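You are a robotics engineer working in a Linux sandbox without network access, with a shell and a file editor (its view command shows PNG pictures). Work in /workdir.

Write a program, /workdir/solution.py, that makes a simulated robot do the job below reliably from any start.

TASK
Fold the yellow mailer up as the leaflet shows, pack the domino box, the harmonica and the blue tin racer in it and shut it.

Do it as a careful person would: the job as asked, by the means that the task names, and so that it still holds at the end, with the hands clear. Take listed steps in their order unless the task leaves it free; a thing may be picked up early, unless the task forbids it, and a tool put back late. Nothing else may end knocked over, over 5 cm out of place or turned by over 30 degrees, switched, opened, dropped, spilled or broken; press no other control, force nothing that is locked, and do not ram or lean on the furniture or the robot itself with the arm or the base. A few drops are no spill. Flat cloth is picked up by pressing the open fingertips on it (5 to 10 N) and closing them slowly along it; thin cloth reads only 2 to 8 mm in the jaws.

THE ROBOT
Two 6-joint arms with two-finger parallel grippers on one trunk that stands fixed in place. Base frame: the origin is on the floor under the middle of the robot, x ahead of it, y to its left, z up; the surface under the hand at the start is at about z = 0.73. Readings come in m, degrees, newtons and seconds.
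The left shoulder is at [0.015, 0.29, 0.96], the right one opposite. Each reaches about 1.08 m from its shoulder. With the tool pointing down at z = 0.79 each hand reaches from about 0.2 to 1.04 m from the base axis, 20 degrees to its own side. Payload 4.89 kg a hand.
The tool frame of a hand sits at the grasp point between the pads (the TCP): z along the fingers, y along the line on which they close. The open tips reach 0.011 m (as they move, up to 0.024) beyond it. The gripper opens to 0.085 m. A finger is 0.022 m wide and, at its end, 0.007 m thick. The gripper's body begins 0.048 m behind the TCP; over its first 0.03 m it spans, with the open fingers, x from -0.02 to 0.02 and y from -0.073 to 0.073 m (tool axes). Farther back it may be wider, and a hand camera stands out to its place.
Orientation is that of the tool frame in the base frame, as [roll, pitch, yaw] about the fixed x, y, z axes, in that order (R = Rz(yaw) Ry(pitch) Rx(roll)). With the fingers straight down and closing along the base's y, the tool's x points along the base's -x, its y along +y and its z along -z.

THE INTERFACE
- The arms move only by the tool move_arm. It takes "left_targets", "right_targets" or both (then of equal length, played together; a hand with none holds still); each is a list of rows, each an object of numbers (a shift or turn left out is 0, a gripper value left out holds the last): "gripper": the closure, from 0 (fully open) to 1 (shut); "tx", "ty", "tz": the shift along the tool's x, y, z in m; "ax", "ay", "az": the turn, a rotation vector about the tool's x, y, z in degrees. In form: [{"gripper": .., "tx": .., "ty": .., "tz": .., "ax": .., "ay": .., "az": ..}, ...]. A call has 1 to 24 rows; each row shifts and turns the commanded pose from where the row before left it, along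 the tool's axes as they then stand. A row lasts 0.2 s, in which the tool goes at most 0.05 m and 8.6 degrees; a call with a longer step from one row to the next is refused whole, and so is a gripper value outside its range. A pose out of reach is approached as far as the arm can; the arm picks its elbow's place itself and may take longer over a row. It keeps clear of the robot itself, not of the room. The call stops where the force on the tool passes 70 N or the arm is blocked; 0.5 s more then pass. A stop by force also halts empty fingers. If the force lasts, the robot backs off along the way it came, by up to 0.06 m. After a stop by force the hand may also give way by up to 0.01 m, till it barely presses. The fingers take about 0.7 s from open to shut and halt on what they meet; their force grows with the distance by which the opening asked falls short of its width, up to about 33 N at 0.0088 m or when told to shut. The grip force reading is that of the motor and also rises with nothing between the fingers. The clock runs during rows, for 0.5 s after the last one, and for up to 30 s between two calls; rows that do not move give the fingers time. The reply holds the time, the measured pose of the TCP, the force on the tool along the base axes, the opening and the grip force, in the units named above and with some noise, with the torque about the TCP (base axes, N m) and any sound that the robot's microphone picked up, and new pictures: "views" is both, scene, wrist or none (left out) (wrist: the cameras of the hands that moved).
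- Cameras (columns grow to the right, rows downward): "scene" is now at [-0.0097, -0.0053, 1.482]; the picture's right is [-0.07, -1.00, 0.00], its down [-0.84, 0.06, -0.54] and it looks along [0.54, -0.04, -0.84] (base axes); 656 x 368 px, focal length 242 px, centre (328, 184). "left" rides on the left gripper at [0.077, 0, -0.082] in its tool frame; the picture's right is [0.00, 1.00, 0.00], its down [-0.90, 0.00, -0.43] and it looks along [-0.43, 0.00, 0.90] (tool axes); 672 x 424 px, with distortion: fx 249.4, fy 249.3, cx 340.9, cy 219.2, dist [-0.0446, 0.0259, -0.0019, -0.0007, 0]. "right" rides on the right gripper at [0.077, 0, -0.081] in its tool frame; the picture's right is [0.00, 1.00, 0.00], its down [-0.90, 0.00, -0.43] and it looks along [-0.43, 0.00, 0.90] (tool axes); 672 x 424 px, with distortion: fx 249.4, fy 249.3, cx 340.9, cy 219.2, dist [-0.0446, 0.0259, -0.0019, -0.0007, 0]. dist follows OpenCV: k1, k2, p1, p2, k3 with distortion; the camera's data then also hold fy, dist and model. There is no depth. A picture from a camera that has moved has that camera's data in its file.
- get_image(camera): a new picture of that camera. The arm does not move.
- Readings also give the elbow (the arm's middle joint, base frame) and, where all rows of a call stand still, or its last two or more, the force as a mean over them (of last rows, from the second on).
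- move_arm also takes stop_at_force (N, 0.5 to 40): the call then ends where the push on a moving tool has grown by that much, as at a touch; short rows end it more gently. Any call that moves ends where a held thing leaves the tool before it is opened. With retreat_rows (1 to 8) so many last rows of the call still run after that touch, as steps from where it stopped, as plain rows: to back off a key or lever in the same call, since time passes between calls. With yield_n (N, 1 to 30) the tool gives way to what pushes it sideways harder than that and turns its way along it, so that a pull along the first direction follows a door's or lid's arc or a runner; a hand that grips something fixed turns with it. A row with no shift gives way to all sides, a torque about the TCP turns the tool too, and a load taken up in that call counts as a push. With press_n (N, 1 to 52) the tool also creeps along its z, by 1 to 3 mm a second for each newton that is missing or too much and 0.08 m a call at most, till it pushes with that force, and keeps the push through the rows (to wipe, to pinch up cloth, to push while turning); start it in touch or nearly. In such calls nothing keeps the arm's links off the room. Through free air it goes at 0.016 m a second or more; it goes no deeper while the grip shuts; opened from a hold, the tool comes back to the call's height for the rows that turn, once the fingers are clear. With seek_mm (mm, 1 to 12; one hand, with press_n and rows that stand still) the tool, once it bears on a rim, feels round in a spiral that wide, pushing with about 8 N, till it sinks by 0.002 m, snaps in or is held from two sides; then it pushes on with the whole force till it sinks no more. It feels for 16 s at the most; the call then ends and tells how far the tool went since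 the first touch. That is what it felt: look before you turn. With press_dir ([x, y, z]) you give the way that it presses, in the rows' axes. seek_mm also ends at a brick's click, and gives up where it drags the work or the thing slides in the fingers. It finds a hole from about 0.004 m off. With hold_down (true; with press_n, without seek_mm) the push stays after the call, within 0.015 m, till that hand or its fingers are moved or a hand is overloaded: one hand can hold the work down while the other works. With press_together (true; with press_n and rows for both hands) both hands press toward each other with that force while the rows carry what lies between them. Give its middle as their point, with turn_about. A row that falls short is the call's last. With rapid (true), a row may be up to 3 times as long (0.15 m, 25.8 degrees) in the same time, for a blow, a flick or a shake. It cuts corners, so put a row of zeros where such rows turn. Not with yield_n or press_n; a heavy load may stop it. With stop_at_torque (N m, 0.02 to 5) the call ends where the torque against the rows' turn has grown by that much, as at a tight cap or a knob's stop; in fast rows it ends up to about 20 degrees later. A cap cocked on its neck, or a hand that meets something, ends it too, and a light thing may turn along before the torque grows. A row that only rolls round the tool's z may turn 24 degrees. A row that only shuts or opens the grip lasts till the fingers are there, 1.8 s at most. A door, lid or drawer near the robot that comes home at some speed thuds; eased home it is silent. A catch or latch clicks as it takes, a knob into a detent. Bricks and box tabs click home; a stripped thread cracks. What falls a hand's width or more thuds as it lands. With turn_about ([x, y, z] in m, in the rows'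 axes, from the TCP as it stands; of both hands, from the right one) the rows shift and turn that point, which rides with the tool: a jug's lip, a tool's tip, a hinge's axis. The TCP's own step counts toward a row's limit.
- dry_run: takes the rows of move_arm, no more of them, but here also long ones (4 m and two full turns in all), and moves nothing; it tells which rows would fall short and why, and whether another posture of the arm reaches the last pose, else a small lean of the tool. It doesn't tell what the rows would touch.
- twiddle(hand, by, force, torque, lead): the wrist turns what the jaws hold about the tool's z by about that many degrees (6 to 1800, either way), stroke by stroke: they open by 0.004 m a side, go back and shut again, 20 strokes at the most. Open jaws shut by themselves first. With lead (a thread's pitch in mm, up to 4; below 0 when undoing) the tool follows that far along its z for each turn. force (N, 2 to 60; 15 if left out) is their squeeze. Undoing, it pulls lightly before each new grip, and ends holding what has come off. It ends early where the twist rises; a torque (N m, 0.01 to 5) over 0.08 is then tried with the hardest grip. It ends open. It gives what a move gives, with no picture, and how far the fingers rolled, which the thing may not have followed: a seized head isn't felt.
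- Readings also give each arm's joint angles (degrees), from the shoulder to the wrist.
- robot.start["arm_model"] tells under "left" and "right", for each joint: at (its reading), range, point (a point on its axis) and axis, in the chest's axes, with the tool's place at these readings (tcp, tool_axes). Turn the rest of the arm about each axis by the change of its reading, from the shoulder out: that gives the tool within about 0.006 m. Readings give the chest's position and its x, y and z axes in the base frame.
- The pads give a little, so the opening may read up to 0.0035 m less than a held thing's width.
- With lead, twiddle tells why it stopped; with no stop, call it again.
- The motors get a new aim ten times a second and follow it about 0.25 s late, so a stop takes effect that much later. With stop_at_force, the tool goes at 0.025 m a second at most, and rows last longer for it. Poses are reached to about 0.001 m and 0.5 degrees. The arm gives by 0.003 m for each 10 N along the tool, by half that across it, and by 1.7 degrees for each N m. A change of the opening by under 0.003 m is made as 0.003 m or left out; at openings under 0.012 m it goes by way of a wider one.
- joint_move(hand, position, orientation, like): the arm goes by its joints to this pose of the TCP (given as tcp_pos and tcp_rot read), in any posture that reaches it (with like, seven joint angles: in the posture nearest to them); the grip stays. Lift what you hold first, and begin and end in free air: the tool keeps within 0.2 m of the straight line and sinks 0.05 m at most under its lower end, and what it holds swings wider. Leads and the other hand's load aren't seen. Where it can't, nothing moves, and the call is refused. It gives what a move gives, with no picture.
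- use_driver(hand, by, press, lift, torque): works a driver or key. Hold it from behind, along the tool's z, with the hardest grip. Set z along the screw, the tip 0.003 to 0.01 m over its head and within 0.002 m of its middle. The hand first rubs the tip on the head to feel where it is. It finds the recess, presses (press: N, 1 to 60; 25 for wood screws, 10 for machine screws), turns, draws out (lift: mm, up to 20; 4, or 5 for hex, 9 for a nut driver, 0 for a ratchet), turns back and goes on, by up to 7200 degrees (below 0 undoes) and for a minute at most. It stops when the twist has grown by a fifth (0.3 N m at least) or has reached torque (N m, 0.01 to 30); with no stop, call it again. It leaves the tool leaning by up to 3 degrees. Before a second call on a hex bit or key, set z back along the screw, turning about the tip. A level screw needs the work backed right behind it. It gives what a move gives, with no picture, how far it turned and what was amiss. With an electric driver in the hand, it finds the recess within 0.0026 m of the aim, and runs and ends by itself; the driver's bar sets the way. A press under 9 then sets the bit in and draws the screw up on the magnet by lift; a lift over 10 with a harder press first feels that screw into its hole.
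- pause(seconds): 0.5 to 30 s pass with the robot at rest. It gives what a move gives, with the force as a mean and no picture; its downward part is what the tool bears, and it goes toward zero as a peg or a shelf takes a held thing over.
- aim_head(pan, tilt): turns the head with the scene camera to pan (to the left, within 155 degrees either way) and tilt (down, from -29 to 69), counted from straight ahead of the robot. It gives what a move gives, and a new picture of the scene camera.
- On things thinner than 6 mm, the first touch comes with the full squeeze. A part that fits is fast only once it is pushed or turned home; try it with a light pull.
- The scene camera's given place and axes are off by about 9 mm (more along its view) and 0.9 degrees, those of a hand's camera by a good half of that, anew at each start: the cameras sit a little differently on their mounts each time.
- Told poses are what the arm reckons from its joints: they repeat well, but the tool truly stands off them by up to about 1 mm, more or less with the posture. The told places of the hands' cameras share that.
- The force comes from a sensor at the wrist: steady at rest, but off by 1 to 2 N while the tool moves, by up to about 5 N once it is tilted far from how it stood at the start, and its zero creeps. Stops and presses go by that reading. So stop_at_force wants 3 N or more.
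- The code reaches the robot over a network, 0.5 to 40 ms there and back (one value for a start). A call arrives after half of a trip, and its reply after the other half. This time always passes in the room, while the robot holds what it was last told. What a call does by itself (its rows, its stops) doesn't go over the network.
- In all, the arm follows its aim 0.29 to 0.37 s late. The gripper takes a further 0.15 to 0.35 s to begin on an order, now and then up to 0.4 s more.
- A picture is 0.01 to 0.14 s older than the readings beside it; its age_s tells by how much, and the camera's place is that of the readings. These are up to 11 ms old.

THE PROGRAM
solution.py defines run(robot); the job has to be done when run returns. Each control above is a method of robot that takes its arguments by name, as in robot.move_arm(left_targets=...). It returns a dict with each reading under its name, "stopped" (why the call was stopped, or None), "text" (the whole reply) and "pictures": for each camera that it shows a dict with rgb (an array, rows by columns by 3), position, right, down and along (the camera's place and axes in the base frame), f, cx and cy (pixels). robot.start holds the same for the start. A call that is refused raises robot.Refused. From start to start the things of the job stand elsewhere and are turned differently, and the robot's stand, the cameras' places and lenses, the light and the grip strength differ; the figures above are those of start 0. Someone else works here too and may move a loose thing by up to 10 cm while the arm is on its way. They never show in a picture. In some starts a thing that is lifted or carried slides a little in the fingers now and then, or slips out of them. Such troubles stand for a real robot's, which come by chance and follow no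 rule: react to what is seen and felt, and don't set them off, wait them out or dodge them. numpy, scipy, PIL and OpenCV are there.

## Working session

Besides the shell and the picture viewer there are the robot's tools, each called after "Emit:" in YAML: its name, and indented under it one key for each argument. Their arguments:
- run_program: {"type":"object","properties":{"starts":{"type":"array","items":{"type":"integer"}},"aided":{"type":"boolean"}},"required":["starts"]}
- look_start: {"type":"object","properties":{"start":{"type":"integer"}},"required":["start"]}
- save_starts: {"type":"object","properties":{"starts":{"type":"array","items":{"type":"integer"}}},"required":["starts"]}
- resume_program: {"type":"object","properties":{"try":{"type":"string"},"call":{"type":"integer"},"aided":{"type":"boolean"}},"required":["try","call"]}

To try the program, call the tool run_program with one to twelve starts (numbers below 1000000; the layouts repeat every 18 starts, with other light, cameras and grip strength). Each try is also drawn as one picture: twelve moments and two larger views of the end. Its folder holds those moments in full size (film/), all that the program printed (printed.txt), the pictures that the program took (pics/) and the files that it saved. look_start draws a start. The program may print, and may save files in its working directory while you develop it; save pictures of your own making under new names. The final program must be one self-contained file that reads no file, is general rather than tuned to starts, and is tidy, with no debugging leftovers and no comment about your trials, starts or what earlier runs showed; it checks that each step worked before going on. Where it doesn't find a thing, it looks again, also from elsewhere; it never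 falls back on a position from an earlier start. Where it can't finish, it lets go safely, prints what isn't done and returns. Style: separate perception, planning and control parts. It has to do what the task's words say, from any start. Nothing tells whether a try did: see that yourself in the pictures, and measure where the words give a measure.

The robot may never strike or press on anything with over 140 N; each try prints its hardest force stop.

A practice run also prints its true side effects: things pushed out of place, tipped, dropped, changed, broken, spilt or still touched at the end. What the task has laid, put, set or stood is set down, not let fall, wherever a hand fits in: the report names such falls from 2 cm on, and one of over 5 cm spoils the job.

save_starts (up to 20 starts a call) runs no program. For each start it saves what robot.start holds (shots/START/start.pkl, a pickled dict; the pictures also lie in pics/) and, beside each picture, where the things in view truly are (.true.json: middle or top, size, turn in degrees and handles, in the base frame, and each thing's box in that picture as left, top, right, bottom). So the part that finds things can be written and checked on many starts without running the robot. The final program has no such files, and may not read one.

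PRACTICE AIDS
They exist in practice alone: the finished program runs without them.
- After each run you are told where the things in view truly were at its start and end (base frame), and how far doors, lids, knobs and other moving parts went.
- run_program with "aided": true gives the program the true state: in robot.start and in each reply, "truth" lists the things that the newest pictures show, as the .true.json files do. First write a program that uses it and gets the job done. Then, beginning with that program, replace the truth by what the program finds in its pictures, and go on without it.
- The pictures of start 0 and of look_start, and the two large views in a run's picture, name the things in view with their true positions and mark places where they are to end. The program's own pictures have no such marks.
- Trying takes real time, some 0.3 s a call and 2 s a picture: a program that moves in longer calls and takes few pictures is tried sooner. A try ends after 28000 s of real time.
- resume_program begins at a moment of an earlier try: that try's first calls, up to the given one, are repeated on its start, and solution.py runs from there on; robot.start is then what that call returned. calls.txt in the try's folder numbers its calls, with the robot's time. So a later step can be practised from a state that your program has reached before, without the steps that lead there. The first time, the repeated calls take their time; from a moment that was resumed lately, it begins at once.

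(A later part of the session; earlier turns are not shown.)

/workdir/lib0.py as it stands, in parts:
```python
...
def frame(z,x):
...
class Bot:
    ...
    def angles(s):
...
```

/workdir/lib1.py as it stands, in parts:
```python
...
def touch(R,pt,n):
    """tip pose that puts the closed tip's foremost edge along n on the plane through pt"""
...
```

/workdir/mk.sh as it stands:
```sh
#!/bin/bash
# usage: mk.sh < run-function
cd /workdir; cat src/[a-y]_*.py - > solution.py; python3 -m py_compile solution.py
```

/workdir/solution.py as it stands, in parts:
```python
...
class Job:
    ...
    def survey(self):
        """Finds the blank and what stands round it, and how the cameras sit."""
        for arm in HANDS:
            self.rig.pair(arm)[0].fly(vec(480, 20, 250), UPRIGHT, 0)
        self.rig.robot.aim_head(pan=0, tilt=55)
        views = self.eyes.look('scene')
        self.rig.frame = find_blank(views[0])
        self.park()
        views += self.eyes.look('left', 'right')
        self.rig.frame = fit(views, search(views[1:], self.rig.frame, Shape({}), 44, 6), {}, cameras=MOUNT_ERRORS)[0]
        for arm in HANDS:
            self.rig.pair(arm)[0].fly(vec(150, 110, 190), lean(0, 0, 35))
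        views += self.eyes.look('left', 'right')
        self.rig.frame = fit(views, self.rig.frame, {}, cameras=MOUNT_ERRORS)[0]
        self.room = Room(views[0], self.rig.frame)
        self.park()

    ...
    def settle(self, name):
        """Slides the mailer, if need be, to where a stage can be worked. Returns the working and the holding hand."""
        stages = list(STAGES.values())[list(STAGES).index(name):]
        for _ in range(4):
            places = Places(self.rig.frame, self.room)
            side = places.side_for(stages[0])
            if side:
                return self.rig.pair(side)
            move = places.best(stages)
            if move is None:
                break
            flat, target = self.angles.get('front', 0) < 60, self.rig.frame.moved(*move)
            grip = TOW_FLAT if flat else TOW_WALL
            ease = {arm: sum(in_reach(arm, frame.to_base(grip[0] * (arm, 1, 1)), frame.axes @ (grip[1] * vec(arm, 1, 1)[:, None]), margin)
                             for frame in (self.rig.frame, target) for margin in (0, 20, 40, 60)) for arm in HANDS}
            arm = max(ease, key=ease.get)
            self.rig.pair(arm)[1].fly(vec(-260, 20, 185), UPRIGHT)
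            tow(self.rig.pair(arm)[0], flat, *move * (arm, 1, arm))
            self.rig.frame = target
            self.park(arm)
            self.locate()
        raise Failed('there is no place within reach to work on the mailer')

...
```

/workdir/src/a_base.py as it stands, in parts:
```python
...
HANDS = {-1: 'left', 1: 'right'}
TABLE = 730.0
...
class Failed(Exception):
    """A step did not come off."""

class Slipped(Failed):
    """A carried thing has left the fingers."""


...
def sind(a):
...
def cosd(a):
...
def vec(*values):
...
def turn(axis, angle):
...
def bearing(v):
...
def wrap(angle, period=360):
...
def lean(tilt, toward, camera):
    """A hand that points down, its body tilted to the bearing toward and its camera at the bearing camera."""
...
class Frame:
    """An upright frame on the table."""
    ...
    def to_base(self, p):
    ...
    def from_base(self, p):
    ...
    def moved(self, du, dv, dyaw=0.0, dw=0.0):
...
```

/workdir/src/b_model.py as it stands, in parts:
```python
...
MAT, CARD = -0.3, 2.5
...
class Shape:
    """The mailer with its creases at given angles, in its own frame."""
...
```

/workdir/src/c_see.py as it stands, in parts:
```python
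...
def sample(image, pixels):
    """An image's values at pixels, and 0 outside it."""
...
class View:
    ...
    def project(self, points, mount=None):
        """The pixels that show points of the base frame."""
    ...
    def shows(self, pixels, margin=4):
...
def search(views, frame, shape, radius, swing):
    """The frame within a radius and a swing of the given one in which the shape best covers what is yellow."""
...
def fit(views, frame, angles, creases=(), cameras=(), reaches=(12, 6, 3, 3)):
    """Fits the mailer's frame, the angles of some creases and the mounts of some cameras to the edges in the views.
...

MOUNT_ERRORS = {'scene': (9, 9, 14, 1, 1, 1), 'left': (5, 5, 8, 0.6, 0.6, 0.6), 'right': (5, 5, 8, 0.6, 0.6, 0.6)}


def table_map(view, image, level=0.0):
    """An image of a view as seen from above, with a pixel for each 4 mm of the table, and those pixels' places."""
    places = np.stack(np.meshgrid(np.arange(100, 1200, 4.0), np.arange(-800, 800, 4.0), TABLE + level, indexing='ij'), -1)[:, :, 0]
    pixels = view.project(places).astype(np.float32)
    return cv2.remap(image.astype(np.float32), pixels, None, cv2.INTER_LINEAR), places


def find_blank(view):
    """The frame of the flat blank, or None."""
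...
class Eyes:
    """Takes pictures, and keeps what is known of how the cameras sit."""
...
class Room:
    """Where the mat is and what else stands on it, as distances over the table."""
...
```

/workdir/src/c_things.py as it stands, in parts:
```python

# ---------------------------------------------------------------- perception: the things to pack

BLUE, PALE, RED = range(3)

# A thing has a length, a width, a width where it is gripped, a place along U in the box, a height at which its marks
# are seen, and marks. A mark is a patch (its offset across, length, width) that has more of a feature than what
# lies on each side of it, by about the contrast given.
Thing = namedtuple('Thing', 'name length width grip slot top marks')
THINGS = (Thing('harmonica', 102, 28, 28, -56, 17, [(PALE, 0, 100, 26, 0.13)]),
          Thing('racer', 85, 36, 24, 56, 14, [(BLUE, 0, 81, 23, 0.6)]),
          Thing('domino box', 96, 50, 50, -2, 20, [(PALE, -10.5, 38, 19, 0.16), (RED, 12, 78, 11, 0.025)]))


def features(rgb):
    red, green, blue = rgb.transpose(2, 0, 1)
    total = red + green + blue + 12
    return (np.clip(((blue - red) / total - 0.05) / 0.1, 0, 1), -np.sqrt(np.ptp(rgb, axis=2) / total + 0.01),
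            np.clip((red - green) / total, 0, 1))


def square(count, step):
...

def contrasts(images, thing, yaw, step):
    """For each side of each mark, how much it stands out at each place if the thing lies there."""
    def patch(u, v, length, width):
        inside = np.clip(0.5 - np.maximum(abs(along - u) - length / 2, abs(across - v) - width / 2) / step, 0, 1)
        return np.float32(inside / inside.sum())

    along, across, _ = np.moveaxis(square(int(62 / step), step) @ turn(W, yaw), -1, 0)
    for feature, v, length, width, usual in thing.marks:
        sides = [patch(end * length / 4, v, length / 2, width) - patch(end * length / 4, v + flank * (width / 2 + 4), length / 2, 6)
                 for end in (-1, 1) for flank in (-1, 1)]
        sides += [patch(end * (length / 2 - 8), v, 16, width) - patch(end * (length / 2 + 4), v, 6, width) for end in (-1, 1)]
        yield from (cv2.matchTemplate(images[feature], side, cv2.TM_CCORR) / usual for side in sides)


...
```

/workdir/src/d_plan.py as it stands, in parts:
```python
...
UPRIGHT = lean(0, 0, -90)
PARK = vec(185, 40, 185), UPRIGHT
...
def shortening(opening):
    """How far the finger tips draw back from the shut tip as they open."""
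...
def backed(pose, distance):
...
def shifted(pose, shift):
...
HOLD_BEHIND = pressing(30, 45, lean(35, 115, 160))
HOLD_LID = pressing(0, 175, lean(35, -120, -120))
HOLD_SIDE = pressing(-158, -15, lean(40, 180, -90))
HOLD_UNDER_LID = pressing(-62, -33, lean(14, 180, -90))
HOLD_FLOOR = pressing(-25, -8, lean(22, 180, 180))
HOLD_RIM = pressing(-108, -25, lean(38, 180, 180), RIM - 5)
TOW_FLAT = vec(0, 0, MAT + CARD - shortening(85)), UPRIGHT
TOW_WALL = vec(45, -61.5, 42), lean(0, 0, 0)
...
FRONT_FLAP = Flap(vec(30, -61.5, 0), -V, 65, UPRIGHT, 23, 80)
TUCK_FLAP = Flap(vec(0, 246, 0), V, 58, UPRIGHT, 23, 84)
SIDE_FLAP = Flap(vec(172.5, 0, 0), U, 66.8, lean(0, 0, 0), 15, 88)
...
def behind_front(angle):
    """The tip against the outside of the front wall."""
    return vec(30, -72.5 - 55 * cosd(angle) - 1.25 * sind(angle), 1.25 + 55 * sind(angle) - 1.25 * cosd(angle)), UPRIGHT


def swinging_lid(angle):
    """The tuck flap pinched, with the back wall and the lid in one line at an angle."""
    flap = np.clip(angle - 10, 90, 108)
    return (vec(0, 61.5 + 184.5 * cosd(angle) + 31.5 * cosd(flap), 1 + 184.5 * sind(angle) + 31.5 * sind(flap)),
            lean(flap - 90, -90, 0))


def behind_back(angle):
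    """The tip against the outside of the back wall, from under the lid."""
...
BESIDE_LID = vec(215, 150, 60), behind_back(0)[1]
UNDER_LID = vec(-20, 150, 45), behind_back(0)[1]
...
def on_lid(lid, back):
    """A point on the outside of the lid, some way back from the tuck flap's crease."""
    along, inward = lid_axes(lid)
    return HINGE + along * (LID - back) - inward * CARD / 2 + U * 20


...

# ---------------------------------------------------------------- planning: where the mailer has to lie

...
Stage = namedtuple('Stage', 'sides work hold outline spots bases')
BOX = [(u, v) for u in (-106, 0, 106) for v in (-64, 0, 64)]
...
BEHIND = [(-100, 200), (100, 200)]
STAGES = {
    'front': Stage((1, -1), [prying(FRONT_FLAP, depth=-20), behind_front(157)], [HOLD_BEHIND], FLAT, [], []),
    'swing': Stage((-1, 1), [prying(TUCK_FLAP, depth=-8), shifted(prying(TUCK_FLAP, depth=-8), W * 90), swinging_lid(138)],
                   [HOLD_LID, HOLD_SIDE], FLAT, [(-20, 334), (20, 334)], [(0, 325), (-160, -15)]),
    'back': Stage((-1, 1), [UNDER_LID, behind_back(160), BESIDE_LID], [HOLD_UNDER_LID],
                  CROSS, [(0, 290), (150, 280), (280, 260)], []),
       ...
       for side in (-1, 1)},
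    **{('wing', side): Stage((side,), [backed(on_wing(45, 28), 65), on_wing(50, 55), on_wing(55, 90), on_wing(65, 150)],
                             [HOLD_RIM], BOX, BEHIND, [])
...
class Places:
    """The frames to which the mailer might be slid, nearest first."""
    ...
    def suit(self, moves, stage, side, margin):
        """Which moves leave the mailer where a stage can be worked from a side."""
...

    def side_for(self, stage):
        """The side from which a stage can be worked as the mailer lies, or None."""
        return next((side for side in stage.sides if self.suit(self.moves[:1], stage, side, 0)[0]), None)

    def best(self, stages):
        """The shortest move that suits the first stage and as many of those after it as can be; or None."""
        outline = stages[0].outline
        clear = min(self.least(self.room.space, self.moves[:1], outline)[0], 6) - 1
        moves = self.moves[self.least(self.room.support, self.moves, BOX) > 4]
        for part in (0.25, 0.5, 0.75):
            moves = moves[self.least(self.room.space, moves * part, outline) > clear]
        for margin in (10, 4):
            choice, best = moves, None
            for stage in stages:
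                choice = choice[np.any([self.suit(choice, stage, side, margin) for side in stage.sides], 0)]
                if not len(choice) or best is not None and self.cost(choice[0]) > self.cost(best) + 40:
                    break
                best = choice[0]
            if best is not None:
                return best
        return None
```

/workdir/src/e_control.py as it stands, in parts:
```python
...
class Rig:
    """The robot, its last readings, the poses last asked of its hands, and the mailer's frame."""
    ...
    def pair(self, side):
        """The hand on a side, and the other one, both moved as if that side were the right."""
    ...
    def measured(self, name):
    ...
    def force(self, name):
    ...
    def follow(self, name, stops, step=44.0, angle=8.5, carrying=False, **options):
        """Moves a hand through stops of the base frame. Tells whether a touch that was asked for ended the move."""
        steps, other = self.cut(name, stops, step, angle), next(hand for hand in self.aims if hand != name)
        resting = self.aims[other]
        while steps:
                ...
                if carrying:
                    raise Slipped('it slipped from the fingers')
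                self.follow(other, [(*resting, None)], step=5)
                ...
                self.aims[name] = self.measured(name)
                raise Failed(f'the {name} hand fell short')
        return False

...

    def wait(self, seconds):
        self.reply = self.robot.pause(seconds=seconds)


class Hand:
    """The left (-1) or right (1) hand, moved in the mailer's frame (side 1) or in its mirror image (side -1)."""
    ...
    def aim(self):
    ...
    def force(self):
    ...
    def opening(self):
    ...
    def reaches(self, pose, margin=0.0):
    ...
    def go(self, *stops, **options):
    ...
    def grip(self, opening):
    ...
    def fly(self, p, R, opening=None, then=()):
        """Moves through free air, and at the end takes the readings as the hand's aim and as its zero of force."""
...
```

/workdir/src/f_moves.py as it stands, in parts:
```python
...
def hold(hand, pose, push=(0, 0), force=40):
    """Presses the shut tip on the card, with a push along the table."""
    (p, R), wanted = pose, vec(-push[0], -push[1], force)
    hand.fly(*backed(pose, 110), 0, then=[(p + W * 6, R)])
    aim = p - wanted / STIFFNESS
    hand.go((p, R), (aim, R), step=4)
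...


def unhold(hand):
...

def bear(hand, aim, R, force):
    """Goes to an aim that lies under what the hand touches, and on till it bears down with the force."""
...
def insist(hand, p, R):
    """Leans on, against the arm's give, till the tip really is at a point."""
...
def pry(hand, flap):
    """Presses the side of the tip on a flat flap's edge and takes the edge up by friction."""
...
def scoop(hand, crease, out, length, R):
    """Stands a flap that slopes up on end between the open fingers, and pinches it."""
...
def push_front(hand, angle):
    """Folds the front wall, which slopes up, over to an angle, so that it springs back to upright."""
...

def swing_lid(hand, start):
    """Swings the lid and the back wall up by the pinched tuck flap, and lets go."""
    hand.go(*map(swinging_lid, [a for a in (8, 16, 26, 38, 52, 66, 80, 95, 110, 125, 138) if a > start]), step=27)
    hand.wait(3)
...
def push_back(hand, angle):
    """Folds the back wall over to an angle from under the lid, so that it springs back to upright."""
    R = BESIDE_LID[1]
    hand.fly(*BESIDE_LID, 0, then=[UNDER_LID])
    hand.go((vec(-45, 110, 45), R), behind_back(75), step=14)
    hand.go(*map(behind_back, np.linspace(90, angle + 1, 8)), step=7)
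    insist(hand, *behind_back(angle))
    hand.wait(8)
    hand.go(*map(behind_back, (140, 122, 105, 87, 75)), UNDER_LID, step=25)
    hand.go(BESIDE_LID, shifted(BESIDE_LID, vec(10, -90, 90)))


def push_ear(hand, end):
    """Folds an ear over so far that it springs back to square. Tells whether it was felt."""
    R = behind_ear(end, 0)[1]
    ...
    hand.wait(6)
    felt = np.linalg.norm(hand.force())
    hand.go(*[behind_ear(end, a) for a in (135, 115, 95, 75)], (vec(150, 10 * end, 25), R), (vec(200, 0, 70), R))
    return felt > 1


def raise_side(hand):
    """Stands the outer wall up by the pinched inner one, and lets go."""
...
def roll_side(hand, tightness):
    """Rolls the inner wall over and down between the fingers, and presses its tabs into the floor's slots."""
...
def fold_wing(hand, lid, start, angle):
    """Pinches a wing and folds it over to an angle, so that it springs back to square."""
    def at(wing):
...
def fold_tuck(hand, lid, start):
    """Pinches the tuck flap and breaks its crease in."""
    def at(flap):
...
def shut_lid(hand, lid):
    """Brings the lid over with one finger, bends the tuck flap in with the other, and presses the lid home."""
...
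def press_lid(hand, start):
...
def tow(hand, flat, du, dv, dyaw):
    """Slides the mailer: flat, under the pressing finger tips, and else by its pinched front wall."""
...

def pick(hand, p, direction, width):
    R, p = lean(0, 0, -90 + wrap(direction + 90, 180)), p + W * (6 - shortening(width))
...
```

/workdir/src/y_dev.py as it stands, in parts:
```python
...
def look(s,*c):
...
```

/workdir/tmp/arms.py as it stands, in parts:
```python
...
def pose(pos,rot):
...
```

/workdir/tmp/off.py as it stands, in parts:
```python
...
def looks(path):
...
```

View /workdir/tmp/a.png

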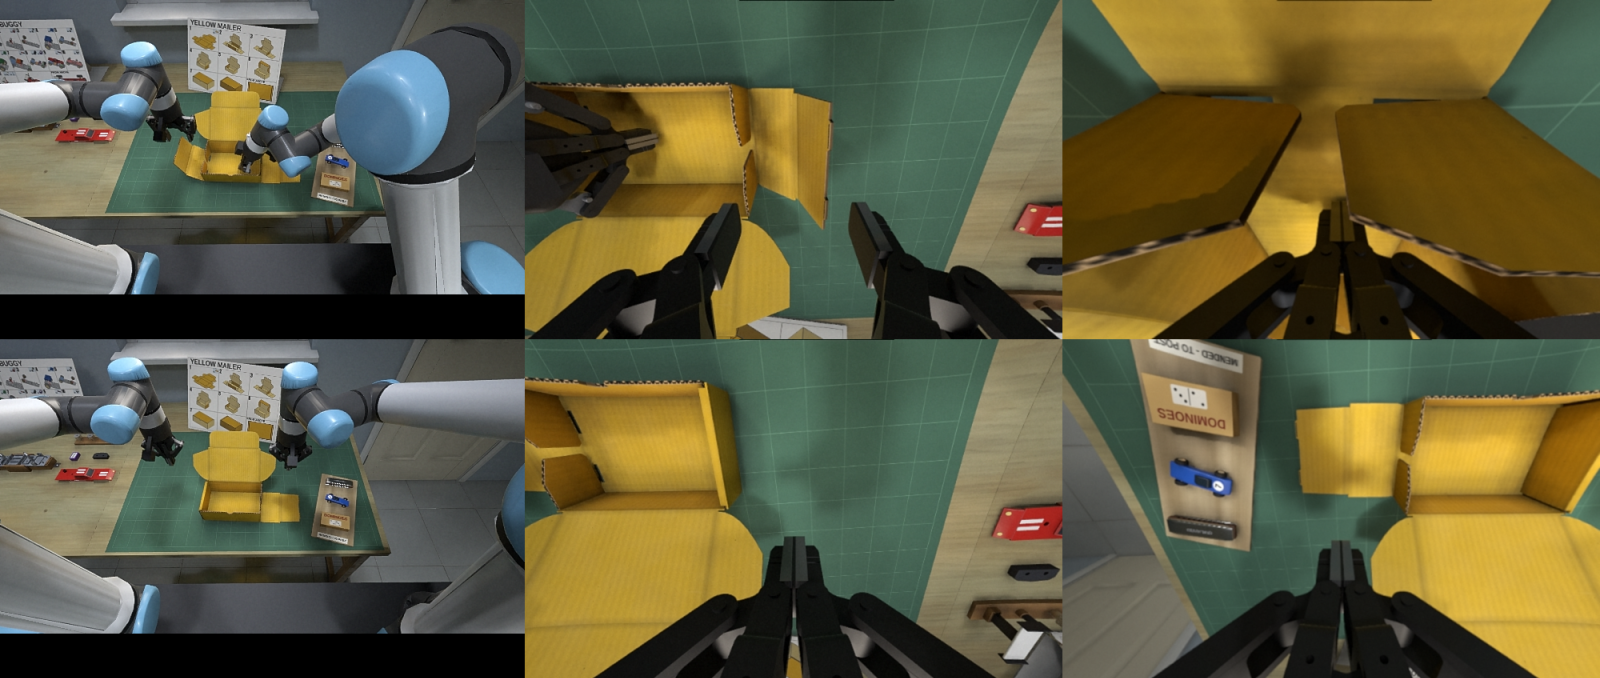

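```bash
cd /workdir && python3 - <<'E'
def sub(path,*pairs):
    s=open(path).read()
    for a,b in pairs:
        assert s.count(a)==1,(path,a,s.count(a)); s=s.replace(a,b)
    open(path,'w').write(s)
sub('src/a_base.py',('''class Slipped(Failed):
    """A carried thing has left the fingers."""
''','''class OutOfReach(Failed):
    """An arm could not take a pose."""
'''))
sub('src/c_see.py',('''def table_map(''','''def misfit(views, frame, angles):
    """The areas, in cm2, in which the views show the mat where the mailer should be, and yellow where it should not."""
    shape, areas = Shape(angles), np.zeros(2)
    for view in views:
        cover, scale = view.cover(frame, shape), np.linalg.norm(view.position - frame.origin) / view.focal[0] / 10
        areas += scale ** 2 * vec((view.green & cv2.erode(cover, None)).sum(), view.yellow[cv2.dilate(cover, None) == 0].sum())
    return areas


def recognise(views, frame, angles, states, creases):
    """Tells in which of some states the mailer is, the first being the likeliest, and fits its frame and some creases."""
    def likeliest(place):
        costs = [misfit(views, place, {**angles, **state}).sum() + 4 * (state is not states[0]) for state in states]
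        return fit(views, place, {**angles, **states[np.argmin(costs)]}, creases)[:2]

    found = [likeliest(frame)]
    if misfit(views, *found[0])[0] > ASTRAY:
        for guess in ({**angles, **states[0]}, angles):
            shape = Shape(guess)
            found.append(likeliest(search(views, search(views, frame, shape, 130, 45), shape, 22, 8)))
    best = min(found, key=lambda candidate: misfit(views, *candidate).sum())
    if misfit(views, *best)[0] > 4 * ASTRAY:
        raise Failed('the mailer does not look as it should')
    return best


def table_map('''),
('''MOUNT_ERRORS = {'scene': (9, 9, 14, 1, 1, 1), 'left': (5, 5, 8, 0.6, 0.6, 0.6), 'right': (5, 5, 8, 0.6, 0.6, 0.6)}


''',''),
('''# ---------------------------------------------------------------- perception

''','''# ---------------------------------------------------------------- perception: the mailer and the table

MOUNT_ERRORS = {'scene': (9, 9, 14, 1, 1, 1), 'left': (5, 5, 8, 0.6, 0.6, 0.6), 'right': (5, 5, 8, 0.6, 0.6, 0.6)}
ASTRAY = 25


'''))
sub('src/c_things.py',
('''# A thing has a length, a width, a width where it is gripped, a place along U in the box, a height at which its marks
# are seen, and marks. A mark is a patch (its offset across, length, width) that has more of a feature than what
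# lies on each side of it, by about the contrast given.
Thing = namedtuple('Thing', 'name length width grip slot top marks')
THINGS = (Thing('harmonica', 102, 28, 28, -56, 17, [(PALE, 0, 100, 26, 0.13)]),
          Thing('racer', 85, 36, 24, 56, 14, [(BLUE, 0, 81, 23, 0.6)]),
          Thing('domino box', 96, 50, 50, -2, 20, [(PALE, -10.5, 38, 19, 0.16), (RED, 12, 78, 11, 0.025)]))
''','''# A thing has a length, a width, a width where it is gripped, a place along U in the box and a lane that it has to stay
# in there, a height at which its marks are seen, and marks. A mark is a patch (its offset across, length, width) that
# has more of a feature than what lies on each side of it, by about the contrast given. Bare metal has a dark end,
# which tells it from white paper.
Thing = namedtuple('Thing', 'name length width grip slot lane top marks metal')
THINGS = (Thing('harmonica', 102, 28, 28, -56, (-88, -36), 17, [(PALE, 0, 100, 26, 0.13)], True),
          Thing('racer', 85, 36, 24, 56, (32, 88), 14, [(BLUE, 0, 81, 23, 0.6)], False),
          Thing('domino box', 96, 50, 50, -2, (-88, 88), 20, [(PALE, -10.5, 38, 19, 0.16), (RED, 12, 78, 11, 0.025)], False))
BOARD = 8.0
'''),
('BLUE, PALE, RED = range(3)','BLUE, PALE, RED, DARK = range(4)'),
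('np.clip((red - green) / total, 0, 1))','np.clip((red - green) / total, 0, 1), -np.log(total))'))
s=open('src/c_things.py').read(); s=s[:s.index('def contrasts')]+'''def likeness(images, thing, yaw, step):
    """For each place, how well all sides of a thing's marks stand out if it lies there at a yaw: up to about 1."""
    def patch(u, v, length, width):
        inside = np.clip(0.5 - np.maximum(abs(along - u) - length / 2, abs(across - v) - width / 2) / step, 0, 1)
        return np.float32(inside / inside.sum())

    def contrast(feature, usual, inner, outer):
        return np.tanh(cv2.matchTemplate(images[feature], patch(*inner) - patch(*outer), cv2.TM_CCORR) / usual)

    along, across, _ = np.moveaxis(square(int(62 / step), step) @ turn(W, yaw), -1, 0)
    sides, shade = [], [0]
    for feature, v, length, width, usual in thing.marks:
        for end in (-1, 1):
            half, tip = end * length / 4, end * length / 2
            sides += [contrast(feature, usual, (half, v, length / 2, width), (half, v + flank, length / 2, 6))
                      for flank in (-width / 2 - 4, width / 2 + 4)]
            sides.append(contrast(feature, usual, (tip - 8 * end, v, 16, width), (tip + 4 * end, v, 6, width)))
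    if thing.metal:
        shade = [np.maximum(*[contrast(DARK, 0.4, (tip, 0, 9, thing.width), (tip, flank, 9, 6)) for flank in (-21, 21)])
                 for tip in (-46, 46)]
    return (np.min(sides, 0) + np.mean(sides, 0)) / 2 + 0.25 * np.max(shade, 0)


def spot(view, thing, centre, radius, step, yaws, allowed=None):
    """The best match of a thing that lies at the centre's height within a radius of it: its frame and its score."""
    rim = int(62 / step)
    places = centre + square(int(radius / step) + rim, step)
    pixels = view.project(places + W * thing.top).astype(np.float32)
    images = features(cv2.remap(view.rgb, pixels, None, cv2.INTER_LINEAR, borderMode=cv2.BORDER_REPLICATE))
    places, pixels = places[rim:-rim, rim:-rim], pixels[rim:-rim, rim:-rim]
    scores = np.array([likeness(images, thing, yaw, step) for yaw in yaws])
    scores *= view.shows(pixels, 10) & (True if allowed is None else allowed(places))
    best, *at = np.unravel_index(scores.argmax(), scores.shape)
    x, y, z = places[tuple(at)]
    return Frame(x, y, yaws[best], z), scores.max()


def find_thing(view, thing, centre, radius, allowed=None):
    """The frame of a thing within a radius of a centre, or None."""
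    coarse = spot(view, thing, centre, radius, 4 if radius > 150 else 3, np.arange(0, 360, 10), allowed)[0]
    place, score = spot(view, thing, coarse.origin, 7, 1, coarse.yaw + np.arange(-8, 8.1, 2))
    return place if score > 0.42 else None


def corners(thing, place, margin=0.0):
    return place.to_base([((thing.length / 2 + margin) * u, (thing.width / 2 + margin) * v, 0) for u in (-1, 1) for v in (-1, 1)])


def ground(view, thing, place):
    """A thing's frame at the height of what it lies on, which is the mat if it is green all round and else the board."""
    green = sample(np.float32(view.green), view.project(corners(thing, place, 5))).mean()
    top, height = place.origin + W * thing.top, TABLE + (0 if green > 0.4 else BOARD)
    x, y, _ = top + (view.position - top) * (height + thing.top - top[2]) / (view.position - top)[2]
    return Frame(x, y, place.yaw, height)
'''
open('src/c_things.py','w').write(s)
E
./mk.sh </dev/null; python3 tmp/t8.py | awk '{print $1,$2,$3,$4,"   ",$14,$15,$16}' | paste - - | column -t
```

```text
bash: column: command not found
```

```bash
cd /workdir && python3 tmp/t8.py | cut -c1-22,66-88 | paste - - -
cat > tmp/t10.py <<'E'
from off import *
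N={'harmonica':'harmonica','racer':'blue tin racer','domino box':'domino box'}
for f in sorted(glob.glob('runs/040_start[16]/look*.pkl')):
    d,vs=looks(f)
    if d['tag'][0]!='true_pack' or len(vs)<2: continue
    out=[]
    for th in THINGS:
        x=d['things'][N[th.name]]; c=np.array(x['centre'])*1000
        if c[2]<746: continue
        t=time.time(); P=find_thing(vs[0],th,vec(c[0]+40,c[1]-30,738),130)
        if P is None: out.append('none'); continue
        sc=spot(vs[0],th,P.origin,1,1,[P.yaw])[1]; P=ground(vs[0],th,P); out.append('%s e(%.1f %.1f) %.0f z%.0f s%.2f %.1fs'%(th.name[:3],*Frame(*c[:2],x['yaw']).from_base(P.origin)[:2],wrap(P.yaw-x['yaw'],180),P.origin[2],sc,time.time()-t))
    print(f[9:],*out,sep=' | ')
E
python3 tmp/t10.py
```

```text
 0   5  -5 0.84/0.57 |1  -5 0.97/0.58 |   2  	 1   9  -2 0.87/0.68 |                       	 2  14  -3 0.76/0.70 |8! -3 0.78/0.78 |  11  
 3  13  -7 0.75/0.58 |9   3 0.96/0.59 |  11  	 4   4   4 0.76/0.65 |4   4 0.90/0.57 |   6  	 5   5  -4 0.78/0.62 |1  -4 0.82/0.62 |   2  
 6 482! 42 0.72/0.72 |5   2 0.92/0.65 |   4  	 7  12   3 0.91/0.72 |                     6 	 8   4  10 0.74/0.72 |4   0 0.73/0.67 |   2  
 9   8  -2 0.90/0.69 |                       	10   8  -1 0.67/0.47 |1  -1 0.90/0.59 |   4  	11 405! 66 0.75/0.75 |1  -4 0.91/0.74 |  13  
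12   4  -4 0.83/0.59 |                       	13   7   3 0.76/0.63 |4  -7 0.85/0.48 |   6  	14   6   4 0.62/0.46 |0   4 0.93/0.63 |   4  
15   3  -2 0.90/0.69 |                       	16 228! 33 0.56/0.56 |4   3 0.93/0.59 |      	17   3  -3 0.76/0.61 |6  -3 0.83/0.58 |   7  
18   9  -5 0.79/0.60 |3  -5 0.86/0.60 |   5  	19   5  -2 0.87/0.72 |9  -2 0.93/0.71 |      	20   9  -3 0.81/0.56 |                     6 
21   6   3 0.86/0.60 |1  -7 0.77/0.53 |   2  	22  13  -6 0.70/0.61 |8   4 0.90/0.53 |   9  	23   8   6 0.79/0.70 |7  -4 0.99/0.72 |   2  
24   5   2 0.67/0.64 |4   2 0.93/0.69 |   6  	25   8   3 0.78/0.49 |                    10 	26  12   0 0.83/0.72 |8   0 0.71/0.57 |   6  
27   7  -2 1.00/0.72 |                     4 	28   8  -1 0.81/0.60 |3  -1 0.97/0.70 |   2  	29 405! 66 0.78/0.78 |5  -4 0.87/0.70 |   6  
30   7  -4 0.85/0.58 |2  -4 0.81/0.57 |   2  	31   5   3 0.67/0.59 |2   3 0.85/0.60 |   0  	32   6   4 0.71/0.54 |4  -6 0.72/0.52 |   8  
33 219! -2 0.71/0.71 |                    11 	34  12   3 0.83/0.71 |3!  3 0.64/0.64 |   4  	35  14   7 0.75/0.55 |3  -3 0.89/0.67 |   2  
start1/look239.pkl | har e(1.0 0.3) 0 z738 s1.01 0.1s | rac e(-0.1 2.2) 2 z738 s0.79 0.1s | dom e(1.6 1.6) -1 z738 s0.89 0.2s
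start1/look247.pkl | har e(0.6 1.3) -1 z738 s1.03 0.2s | rac e(0.4 1.4) 0 z738 s0.79 0.1s | dom e(1.6 1.6) -1 z738 s0.88 0.2s
start1/look255.pkl | har e(0.5 1.3) -1 z738 s1.03 0.1s | rac e(0.9 0.5) 0 z738 s0.79 0.1s | dom e(1.6 1.6) -1 z738 s0.89 0.2s
start1/look268.pkl | rac e(1.4 -0.4) 0 z738 s0.77 0.1s | dom e(0.6 1.3) 1 z738 s0.89 0.2s
start1/look281.pkl | dom e(-0.3 0.9) -1 z738 s0.85 0.2s
start6/look218.pkl | har e(2.4 -1.5) 0 z738 s1.02 0.1s | rac e(1.3 -0.6) 2 z738 s0.77 0.1s | dom e(1.2 -0.7) 1 z738 s0.89 0.2s
start6/look231.pkl | rac e(1.1 -2.8) 0 z738 s0.77 0.1s | dom e(0.4 -1.9) 1 z738 s0.91 0.2s
start6/look244.pkl | dom e(-0.7 -1.2) -1 z738 s0.83 0.2s
```

```bash
cd /workdir && cat > tmp/ed.py <<'E'
def sub(path,*pairs):
    path='/workdir/src/'+path; s=open(path).read()
    for a,b in pairs:
        assert s.count(a)==1,(path,a,s.count(a)); s=s.replace(a,b)
    open(path,'w').write(s)
def cut(path,a,b,new):
    path='/workdir/src/'+path; s=open(path).read(); assert s.count(a)==1,(a,s.count(a)); i=s.index(a); k=s.index(b,i) if b else len(s)
    open(path,'w').write(s[:i]+new+s[k:])
E
cd tmp && python3 - <<'E'
from ed import *
sub('c_things.py',("sides, shade = [], [0]","sides, shade = [], [1]"),("+ 0.25 * np.max(shade, 0)","- 0.6 * np.clip(0.3 - np.max(shade, 0), 0, 0.5)"))
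sub('d_plan.py',('''# ---------------------------------------------------------------- planning: where''','''GATE = vec(225, -10, 115)
OVER_BOX = vec(0, 45, 150), UPRIGHT


def in_box(p):
    return abs(p[0]) < 100 and abs(p[1]) < 62


def gripping(p, direction, width):
    """The jaws round a thing that lies at a point along a direction. In the box they lean away from the nearer wall."""
    across = vec(-sind(direction), cosd(direction), 0)
    room = abs(across) @ (95, 60, 0) - abs(across @ p)
    tilt = np.clip(np.degrees(np.arctan((width / 2 + 40 - room) / 59)), 0, 25) if in_box(p) else 0
    R = lean(tilt, bearing(-across * np.sign(across @ p)), direction)
    return p + W * width / 2 * sind(tilt) - R[:, 2] * (6 - shortening(width)), R


def stowing(thing):
    return gripping(vec(thing.slot, 3, MAT + CARD), -90, thing.grip)


def is_stowed(thing, outline):
    """Whether a thing's corners are in its lane and clear of where the wings and the tuck flap come down."""
    u, v, _ = outline.T
    return u.min() > thing.lane[0] and u.max() < thing.lane[1] and v.min() > -56.5 and v.max() < 65


# ---------------------------------------------------------------- planning: where'''),
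("""    **{('wing', side): Stage(""","""    'pack': Stage((1,), [OVER_BOX, *map(stowing, THINGS)], [], BOX, BEHIND, []),
    **{('wing', side): Stage("""),
("""    def side_for(self, stage):""","""    def side_for(self, stage, margin):"""),
("self.suit(self.moves[:1], stage, side, 0)[0]), None)","self.suit(self.moves[:1], stage, side, margin)[0]), None)"),
("def best(self, stages):","def best(self, stages, least):"),
("for margin in (10, 4):","for margin in (least + 10, least + 4):"))
sub('e_control.py',("""                    raise Slipped('it slipped from the fingers')""","""                    raise Failed('it slipped from the fingers')"""),
("raise Failed(f'the {name} hand fell short')","raise OutOfReach(f'the {name} hand fell short')"),
('''    def wait(self, seconds):
        self.rig.wait(seconds)''','''    def feel(self, *stops, force=12, **options):
        """Moves through what should be free air, and stops at a touch."""
        if self.go(*stops, step=5, stop_at_force=force, **options):
            raise Failed(f'the {self.name} hand met something on its way')

    def wait(self, seconds):
        self.rig.wait(seconds)'''))
sub('f_moves.py',("""    hand.fly(*backed(pose, 110), 0, then=[(p + W * 6, R)])
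""","""    hand.fly(*backed(pose, 110), 0)
    hand.feel((p + W * 6, R))
"""),
("""def bear(""",'''def withdraw(hand):
    """Lets go of whatever the hand has or presses, and takes it up out of the way."""
    hand.go(hand.pose(), step=5)
    if hand.opening() > 1:
        hand.grip(min(hand.opening() + 16, 85))
    p, R = backed(hand.aim(), 45)
    if hand.aim()[0][2] < 170:
        hand.go((p, R), (vec(p[0], p[1], max(p[2], 160)), R), step=20)


def bear('''),
("""    R = BESIDE_LID[1]
    hand.fly(*BESIDE_LID, 0, then=[UNDER_LID])
    hand.go((vec(-45, 110, 45), R), behind_back(75), step=14)
    hand.go(*map(behind_back, np.linspace(90, angle + 1, 8)), step=7)
    insist(hand, *behind_back(angle))
    hand.wait(8)
    hand.go(*map(behind_back, (140, 122, 105, 87, 75)), UNDER_LID, step=25)
    hand.go(BESIDE_LID, shifted(BESIDE_LID, vec(10, -90, 90)))
""","""    hand.fly(*BESIDE_LID, 0, then=[UNDER_LID])
    try:
        hand.go(shifted(UNDER_LID, vec(-25, -40, 0)), behind_back(75), step=14)
        hand.go(*map(behind_back, np.linspace(90, angle + 1, 8)), step=7)
        insist(hand, *behind_back(angle))
        hand.wait(8)
        hand.go(*map(behind_back, (140, 122, 105, 87, 75)), step=25)
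    finally:
        hand.go(UNDER_LID, BESIDE_LID, shifted(BESIDE_LID, vec(10, -90, 90)), step=30)
"""),
(""" so far that it springs back to square. Tells whether it was felt.""",""" so far that it springs back to square."""),
("""    felt = np.linalg.norm(hand.force())
""",""),("""    return felt > 1
""",""),
("def swing_lid(hand, start):","def swing_lid(hand):"),
("[a for a in (8, 16, 26, 38, 52, 66, 80, 95, 110, 125, 138) if a > start]","(8, 16, 26, 38, 52, 66, 80, 95, 110, 125, 138)"))
cut('f_moves.py','def pick(',None,'''def travel(hand, p, R, opening=None, **options):
    """Goes from over the box to over the table, or back, round the lid; the last of the way is straight."""
    start = hand.aim()[0]
    outside = [q for q in (start, p) if abs(q[0]) > 190]
    if len(outside) == 1:
        gate = vec(GATE[0] * np.sign(outside[0][0]), GATE[1], max(GATE[2], min(start[2], p[2])))
        hand.go(*hand.swing(gate, R, opening), **options)
    hand.go(*hand.swing(p, R, opening), **options)


def pick(hand, pose, opening):
    """Lowers the open jaws round a thing, grips it and lifts it."""
    hand.go((*backed(pose, 70), opening), backed(pose, 70))
    if hand.go(pose, step=5, stop_at_force=6):
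        if np.linalg.norm(hand.pose()[0] - pose[0]) > 10:
            raise Failed('a finger came down on something')
        hand.go(backed(hand.pose(), 3))
    hand.grip(0)
    if hand.opening() < 12:
        raise Failed('the fingers shut on nothing')
    hand.go(backed(pose, 20), backed(pose, 95), step=20, carrying=True)


def lower(hand, pose):
    """Lowers what the hand holds till it touches. Tells how far short of a pose that was."""
    hand.go(backed(pose, -10), step=5, stop_at_force=4, carrying=True)
    return (pose[0] - hand.pose()[0]) @ pose[1][:, 2]


def place(hand, pose):
    """Sets what the hand holds down in the box. Where it lands on a rim, it tries a little further on or back."""
    travel(hand, *backed(pose, 90), carrying=True)
    for shift in (0, 7, -7, 14, -14, 22, -22):
        target = shifted(pose, V * shift)
        hand.go(backed(target, 90), step=20, carrying=True)
        short = lower(hand, target)
        if short < 48:
            break
        hand.go(backed(target, 90), step=20, carrying=True)
    else:
        raise Failed('it does not go into the box')
    if short > 6:
        hand.go(target, step=3, stop_at_force=10, carrying=True)
    let_go(hand)


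def let_go(hand):
    hand.grip(min(hand.opening() + 8, 85))
    hand.go(backed(hand.aim(), 25), backed(hand.aim(), 110), step=20)
''')
E
cat > ../src/g_job.py <<'E'


# ---------------------------------------------------------------- the job

def sweep(crease, likeliest, low, high):
    return [{crease: angle} for angle in (likeliest, *range(low, high + 1, 12))]


def wall_states(side, *triples):
    return [dict(zip((('outer', side), ('top', side), ('inner', side)), triple)) for triple in triples]


LOOSE_WALLS = (40, 1, 30), (0, 0, 0), (0, 0, 34), (20, 0, 32), (45, 15, 55), (48, 35, 70), (52, 50, 72), (70, 60, 80)


class Job:
    """Each step acts, and is followed by a check that tells from new pictures whether it is done."""

    def __init__(self, robot):
        self.rig, self.eyes, self.room = Rig(robot), Eyes(robot), None
        self.angles, self.sightings, self.margin, self.attempt = {}, {}, 0, 0

    def steps(self):
        def sided(text, act, check, sides):
            return [(text.format(HANDS[side]), partial(act, side), partial(check, side)) for side in sides]

        return [('finding the blank', self.survey, lambda: self.room is not None),
                ('the front wall', self.front, self.front_is_up),
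                ('lifting the lid', self.swing, self.lid_is_lifted),
                ('the back wall', self.back, self.back_is_up),
                *sided('the {} ears', self.ears, self.ears_are_in, (1, -1)),
                *sided('the {} side wall', self.wall, self.wall_is_locked, (-1, 1)),
                *[(f'packing the {thing.name}', partial(self.pack, thing), partial(self.is_packed, thing)) for thing in THINGS],
                *sided('the {} wing', self.wing, self.wing_is_in, (1, -1)),
                ('the tuck flap', self.tuck, self.tuck_is_in),
                ('shutting the lid', self.shut, self.is_shut)]

    def run(self):
        steps = self.steps()
        for number, (text, act, check) in enumerate(steps):
            if not self.carry_out(text, act, check):
                print('Not done:', ', '.join(step[0] for step in steps[number:]))
                return
        print('The mailer is folded, packed and shut.')

    def carry_out(self, text, act, check):
        self.margin = 0
        for self.attempt in range(6):
            for part in (act, check):
                try:
                    if part():
                        return True
                except Failed as failure:
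                    print(f'{text}: {failure}')
                    self.margin += 12 * isinstance(failure, OutOfReach)
                    self.recover()
        return False

    def recover(self):
        for hand in sorted(self.rig.pair(1), key=Hand.opening, reverse=True):
            with suppress(Failed):
                withdraw(hand)

    # ------------------------------------------------------------ looking and getting ready

    def park(self):
        for arm in HANDS:
            hand = self.rig.pair(arm)[0]
            if np.linalg.norm(hand.aim()[0] - PARK[0]) > 10:
                hand.fly(*PARK, 0)

    def overview(self, pan=0, tilt=55):
        """A picture of the table with both arms out of the way."""
        for arm in HANDS:
            hand = self.rig.pair(arm)[0]
            hand.fly(*hand.from_base(vec(470, -480 * arm, 980), lean(0, 0, 180)), 0)
        self.rig.robot.aim_head(pan=pan, tilt=tilt)
        return self.eyes.look('scene')[0]

    def survey(self):
        """Finds the blank and what stands round it, and how the cameras sit."""
        for mount in self.eyes.mounts.values():
            mount[:] = 0
        views = [self.overview(*((0, 55), (15, 48), (-15, 48))[self.attempt % 3])]
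        frame = find_blank(views[0])
        if frame is None:
            raise Failed('it is not to be seen')
        self.rig.frame = frame
        self.park()
        near = self.eyes.look('left', 'right')
        if np.linalg.norm(search(near, frame, Shape({}), 130, 30).origin - frame.origin) > 55:
            raise Failed('it has been moved')
        views += near
        self.rig.frame = fit(views, search(near, frame, Shape({}), 44, 6), {}, cameras=MOUNT_ERRORS)[0]
        for arm in HANDS:
            self.rig.pair(arm)[0].fly(vec(150, 110, 190), lean(0, 0, 35))
        views += self.eyes.look('left', 'right')
        self.rig.frame = fit(views, self.rig.frame, {}, cameras=MOUNT_ERRORS)[0]
        if max(fit([view], self.rig.frame, {}, reaches=(3,))[2] < 0.3 for view in views) or misfit(views, self.rig.frame, {})[0] > ASTRAY:
            raise Failed('the pictures of it do not agree')
        self.room = Room(views[0], self.rig.frame)
        self.sight_things(views[0])

    def sight_things(self, view):
        """Notes where a picture from the head shows the things; they are looked for near each other first."""
        def on_mat(places):
            return self.room.at(self.room.support, places) > 0

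        centre = vec(560, 0, TABLE + BOARD)
        for thing in THINGS[::-1]:
            place = find_thing(view, thing, centre, 200, on_mat) or find_thing(view, thing, vec(560, 0, centre[2]), 480, on_mat)
            if place:
                self.sightings[thing.name], centre = place, place.origin

    def inspect(self, states=({},), creases=()):
        """Looks at the mailer with both hands off it."""
        self.park()
        self.rig.frame, self.angles = recognise(self.eyes.look(), self.rig.frame, self.angles, states, creases)

    def settle(self, name):
        """Slides the mailer, if need be, to where a stage can be worked. Returns the working and the holding hand."""
        stages = list(STAGES.values())[list(STAGES).index(name):]
        for _ in range(4):
            places = Places(self.rig.frame, self.room)
            side = places.side_for(stages[0], self.margin)
            move = None if side else places.best(stages, self.margin)
            if move is None:
                break
            flat = self.angles.get('front', 0) < 60
            arm = easier_arm(TOW_FLAT if flat else TOW_WALL, self.rig.frame, self.rig.frame.moved(*move))
            worker, other = self.rig.pair(arm)
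            self.park()
            other.fly(*ASIDE)
            tow(worker, flat, *move * (arm, 1, arm))
            self.rig.frame = self.rig.frame.moved(*move)
            self.inspect()
        side = side or Places(self.rig.frame, self.room).side_for(stages[0], 0)
        if not side:
            raise Failed('there is no place within reach to work on the mailer')
        self.park()
        return self.rig.pair(side)

    def hold_down(self, holder, pose, push=(0, 0), force=40):
        """Holds the mailer, and makes sure that it still lies where it was seen."""
        hold(holder, pose, push, force)
        views, old = self.eyes.look('scene', HANDS[-holder.arm]), self.rig.frame
        self.rig.frame, _ = recognise(views, old, self.angles, [{}], ())
        if np.linalg.norm(self.rig.frame.origin - old.origin) > 8 or abs(self.rig.frame.yaw - old.yaw) > 4:
            raise Failed('the mailer has been moved')

    def angle(self, crease):
        return self.angles.get(crease, 0)

    def lid_angle(self):
        return self.angle('back') + self.angle('lid')

    # ------------------------------------------------------------ folding the box

    def front(self):
        worker, holder = self.settle('front')
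        self.hold_down(holder, HOLD_BEHIND, (0, -12), 45)
        if self.angle('front') < 28:
            pry(worker, FRONT_FLAP)
        push_front(worker, 154.5 + 3 * (self.angle('front') > 70))
        self.angles.update({('ear', side, -1): -35 for side in HANDS})
        unhold(holder)

    def front_is_up(self):
        self.inspect(sweep('front', 90, 0, 120), ['front'])
        return 80 < self.angle('front') < 108

    def swing(self):
        worker, holder = self.settle('swing')
        self.hold_down(holder, HOLD_LID, (0, 12), 45)
        if self.angle('flap') < 28:
            pry(worker, TUCK_FLAP)
        scoop(worker, TUCK_FLAP.crease, V, 58, lean(0, 0, 0))
        unhold(holder)
        hold(holder, HOLD_SIDE, force=45)
        swing_lid(worker)
        unhold(holder)

    def lid_is_lifted(self):
        states = [{'back': back, 'lid': 0, 'flap': flap} for back in (71, 0, 12, 24, 36, 48, 60) for flap in (5, 42)]
        self.inspect(states, ['back', 'lid', 'flap'])
        return self.angle('back') > 55

    def back(self):
        worker, holder = self.settle('back')
        self.hold_down(holder, HOLD_UNDER_LID, (0, 6), 45)
        push_back(worker, 159 + 2 * (self.angle('lid') < -25))
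        self.angles.update({('ear', side, 1): -40 for side in HANDS})
        unhold(holder)

    def back_is_up(self):
        self.inspect([{'back': back, 'lid': lid} for back in (88, 71) for lid in (-42, -20, 0)], ['back', 'lid', 'flap'])
        return self.angle('back') > 79

    def ears(self, side):
        worker, holder = self.settle(('ears', side))
        self.hold_down(holder, HOLD_FLOOR)
        for end in (-1, 1):
            if self.angle(('ear', side, end)) < 80:
                push_ear(worker, end)
        unhold(holder)

    def ears_are_in(self, side):
        self.inspect([{('ear', side, -1): front, ('ear', side, 1): back} for front in (90, 25, -35) for back in (90, 25, -40)])
        return min(self.angle(('ear', side, end)) for end in (-1, 1)) > 80

    def wall(self, side):
        worker, holder = self.settle(('wall', side))
        self.hold_down(holder, HOLD_FLOOR, (7, 0))
        if self.angle(('outer', side)) < 30:
            if self.angle(('inner', side)) < 25:
                pry(worker, SIDE_FLAP)
            scoop(worker, vec(175.3, 0, 0), U, 64, UPRIGHT)
            raise_side(worker)
        roll_side(worker, 9 - 2 * min(self.attempt, 2))
        unhold(holder)

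    def wall_is_locked(self, side):
        self.inspect(wall_states(side, (90, 90, 90), *LOOSE_WALLS))
        return self.angle(('outer', side)) == 90

    # ------------------------------------------------------------ packing

    def hand_for(self, place):
        """A hand that reaches a thing, and the bearing of its camera there."""
        p, along = self.rig.frame.from_base(place.origin), place.yaw - self.rig.frame.yaw
        for hand in (Hand(self.rig, 1, 1), Hand(self.rig, -1, 1)):
            home = -90 if abs(p[0]) < 200 else bearing(hand.shoulder() - p)
            direction = home + wrap(along - home, 180)
            if hand.reaches((p, lean(0, 0, direction))) and hand.reaches((p + W * 150, lean(0, 0, direction))):
                return hand, p, direction
        raise Failed('it lies out of reach')

    def find_in_box(self, thing):
        hand, frame = self.rig.pair(1)[0], self.rig.frame
        self.rig.pair(1)[1].fly(*ASIDE)
        travel(hand, *OVER_BOX, 60)
        hand.wait(0.5)
        return find_thing(self.eyes.look(hand.name)[0], thing._replace(metal=False), frame.to_base(W * (MAT + CARD)), 90,
                          lambda places: (abs(frame.from_base(places)[..., :2]) < (84, 50)).all(-1))

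    def find_on_table(self, thing, guess, height, radius):
        hand, p, direction = self.hand_for(guess)
        travel(hand, p + W * height, lean(0, 0, direction), min(thing.width + 26, 85))
        hand.wait(0.5)
        view = self.eyes.look(hand.name)[0]
        place = find_thing(view, thing, guess.origin, radius, lambda places: ~in_box(self.rig.frame.from_base(places)))
        return place and ground(view, thing, place)

    def find(self, thing):
        """Looks for a thing where it was last, then in the box, and then all over the table."""
        def near_sighting():
            guess = self.sightings.get(thing.name)
            if guess and not in_box(self.rig.frame.from_base(guess.origin)):
                return self.find_on_table(thing, guess, 170, 140)

        place = near_sighting() or self.find_in_box(thing)
        if not place:
            self.sight_things(self.overview())
            self.park()
            place = near_sighting()
        if not place:
            raise Failed('it is not to be seen')
        return place

    def pack(self, thing):
        if not self.sightings.get('packing'):
            self.sightings['packing'] = self.settle('pack')
        place = self.find(thing)
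        inside = in_box(self.rig.frame.from_base(place.origin))
        for _ in range(0 if inside else 4):
            self.sightings[thing.name] = guess = place
            place = self.find_on_table(thing, guess, 75, 40) or self.find(thing)
            if np.linalg.norm(place.origin - guess.origin) < 9:
                break
        self.sightings[thing.name] = place
        hand, p, direction = self.hand_for(place)
        pose = gripping(p, direction, thing.grip)
        travel(hand, *backed(pose, 90 if inside else 70))
        try:
            pick(hand, pose, min(thing.width + (14 if inside else 26), 85))
            place_down(hand, stowing(thing))
        finally:
            x, y, _ = self.rig.measured(hand.name)[0]
            self.sightings[thing.name] = Frame(x, y, place.yaw, TABLE + BOARD)
            if self.rig.holds(hand.name):
                put_back(hand, pose)

    def is_packed(self, thing):
        place = self.find_in_box(thing)
        return place and is_stowed(thing, self.rig.frame.from_base(corners(thing, place)))

    # ------------------------------------------------------------ shutting

    def wing(self, side):
        self.inspect(creases=['lid'])
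        worker, holder = self.settle(('wing', side))
        self.hold_down(holder, HOLD_RIM, (4, 0), 28)
        fold_wing(worker, self.lid_angle(), max(self.angle(('wing', side)), 28), 149 + 4 * (self.angle(('wing', side)) > 60))
        unhold(holder)

    def wing_is_in(self, side):
        self.inspect(sweep(('wing', side), 87, 0, 108), [('wing', side), 'lid'])
        return self.angle(('wing', side)) > 76

    def tuck(self):
        worker, holder = self.settle('lid')
        self.hold_down(holder, HOLD_RIM, (4, 0), 28)
        fold_tuck(worker, self.lid_angle(), max(self.angle('flap'), 28))
        unhold(holder)

    def tuck_is_in(self):
        self.inspect([{'flap': flap, 'lid': lid} for flap in (57, 30, 5) for lid in (-44, -34)], ['flap', 'lid'])
        return self.angle('flap') > 44

    def shut(self):
        worker, holder = self.settle('lid')
        self.hold_down(holder, HOLD_RIM, (4, 0), 28)
        if self.lid_angle() < 150:
            shut_lid(worker, self.lid_angle())
        press_lid(worker, 158)
        unhold(holder)

    def is_shut(self):
        shut = {'lid': 90, 'flap': 90, ('wing', -1): 90, ('wing', 1): 90}
        self.inspect([shut, *[{'lid': lid, 'flap': 60} for lid in range(-48, 73, 12)]])
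        return self.angle('lid') == 90


def run(robot):
    Job(robot).run()
E
```

```text
(no output)
```

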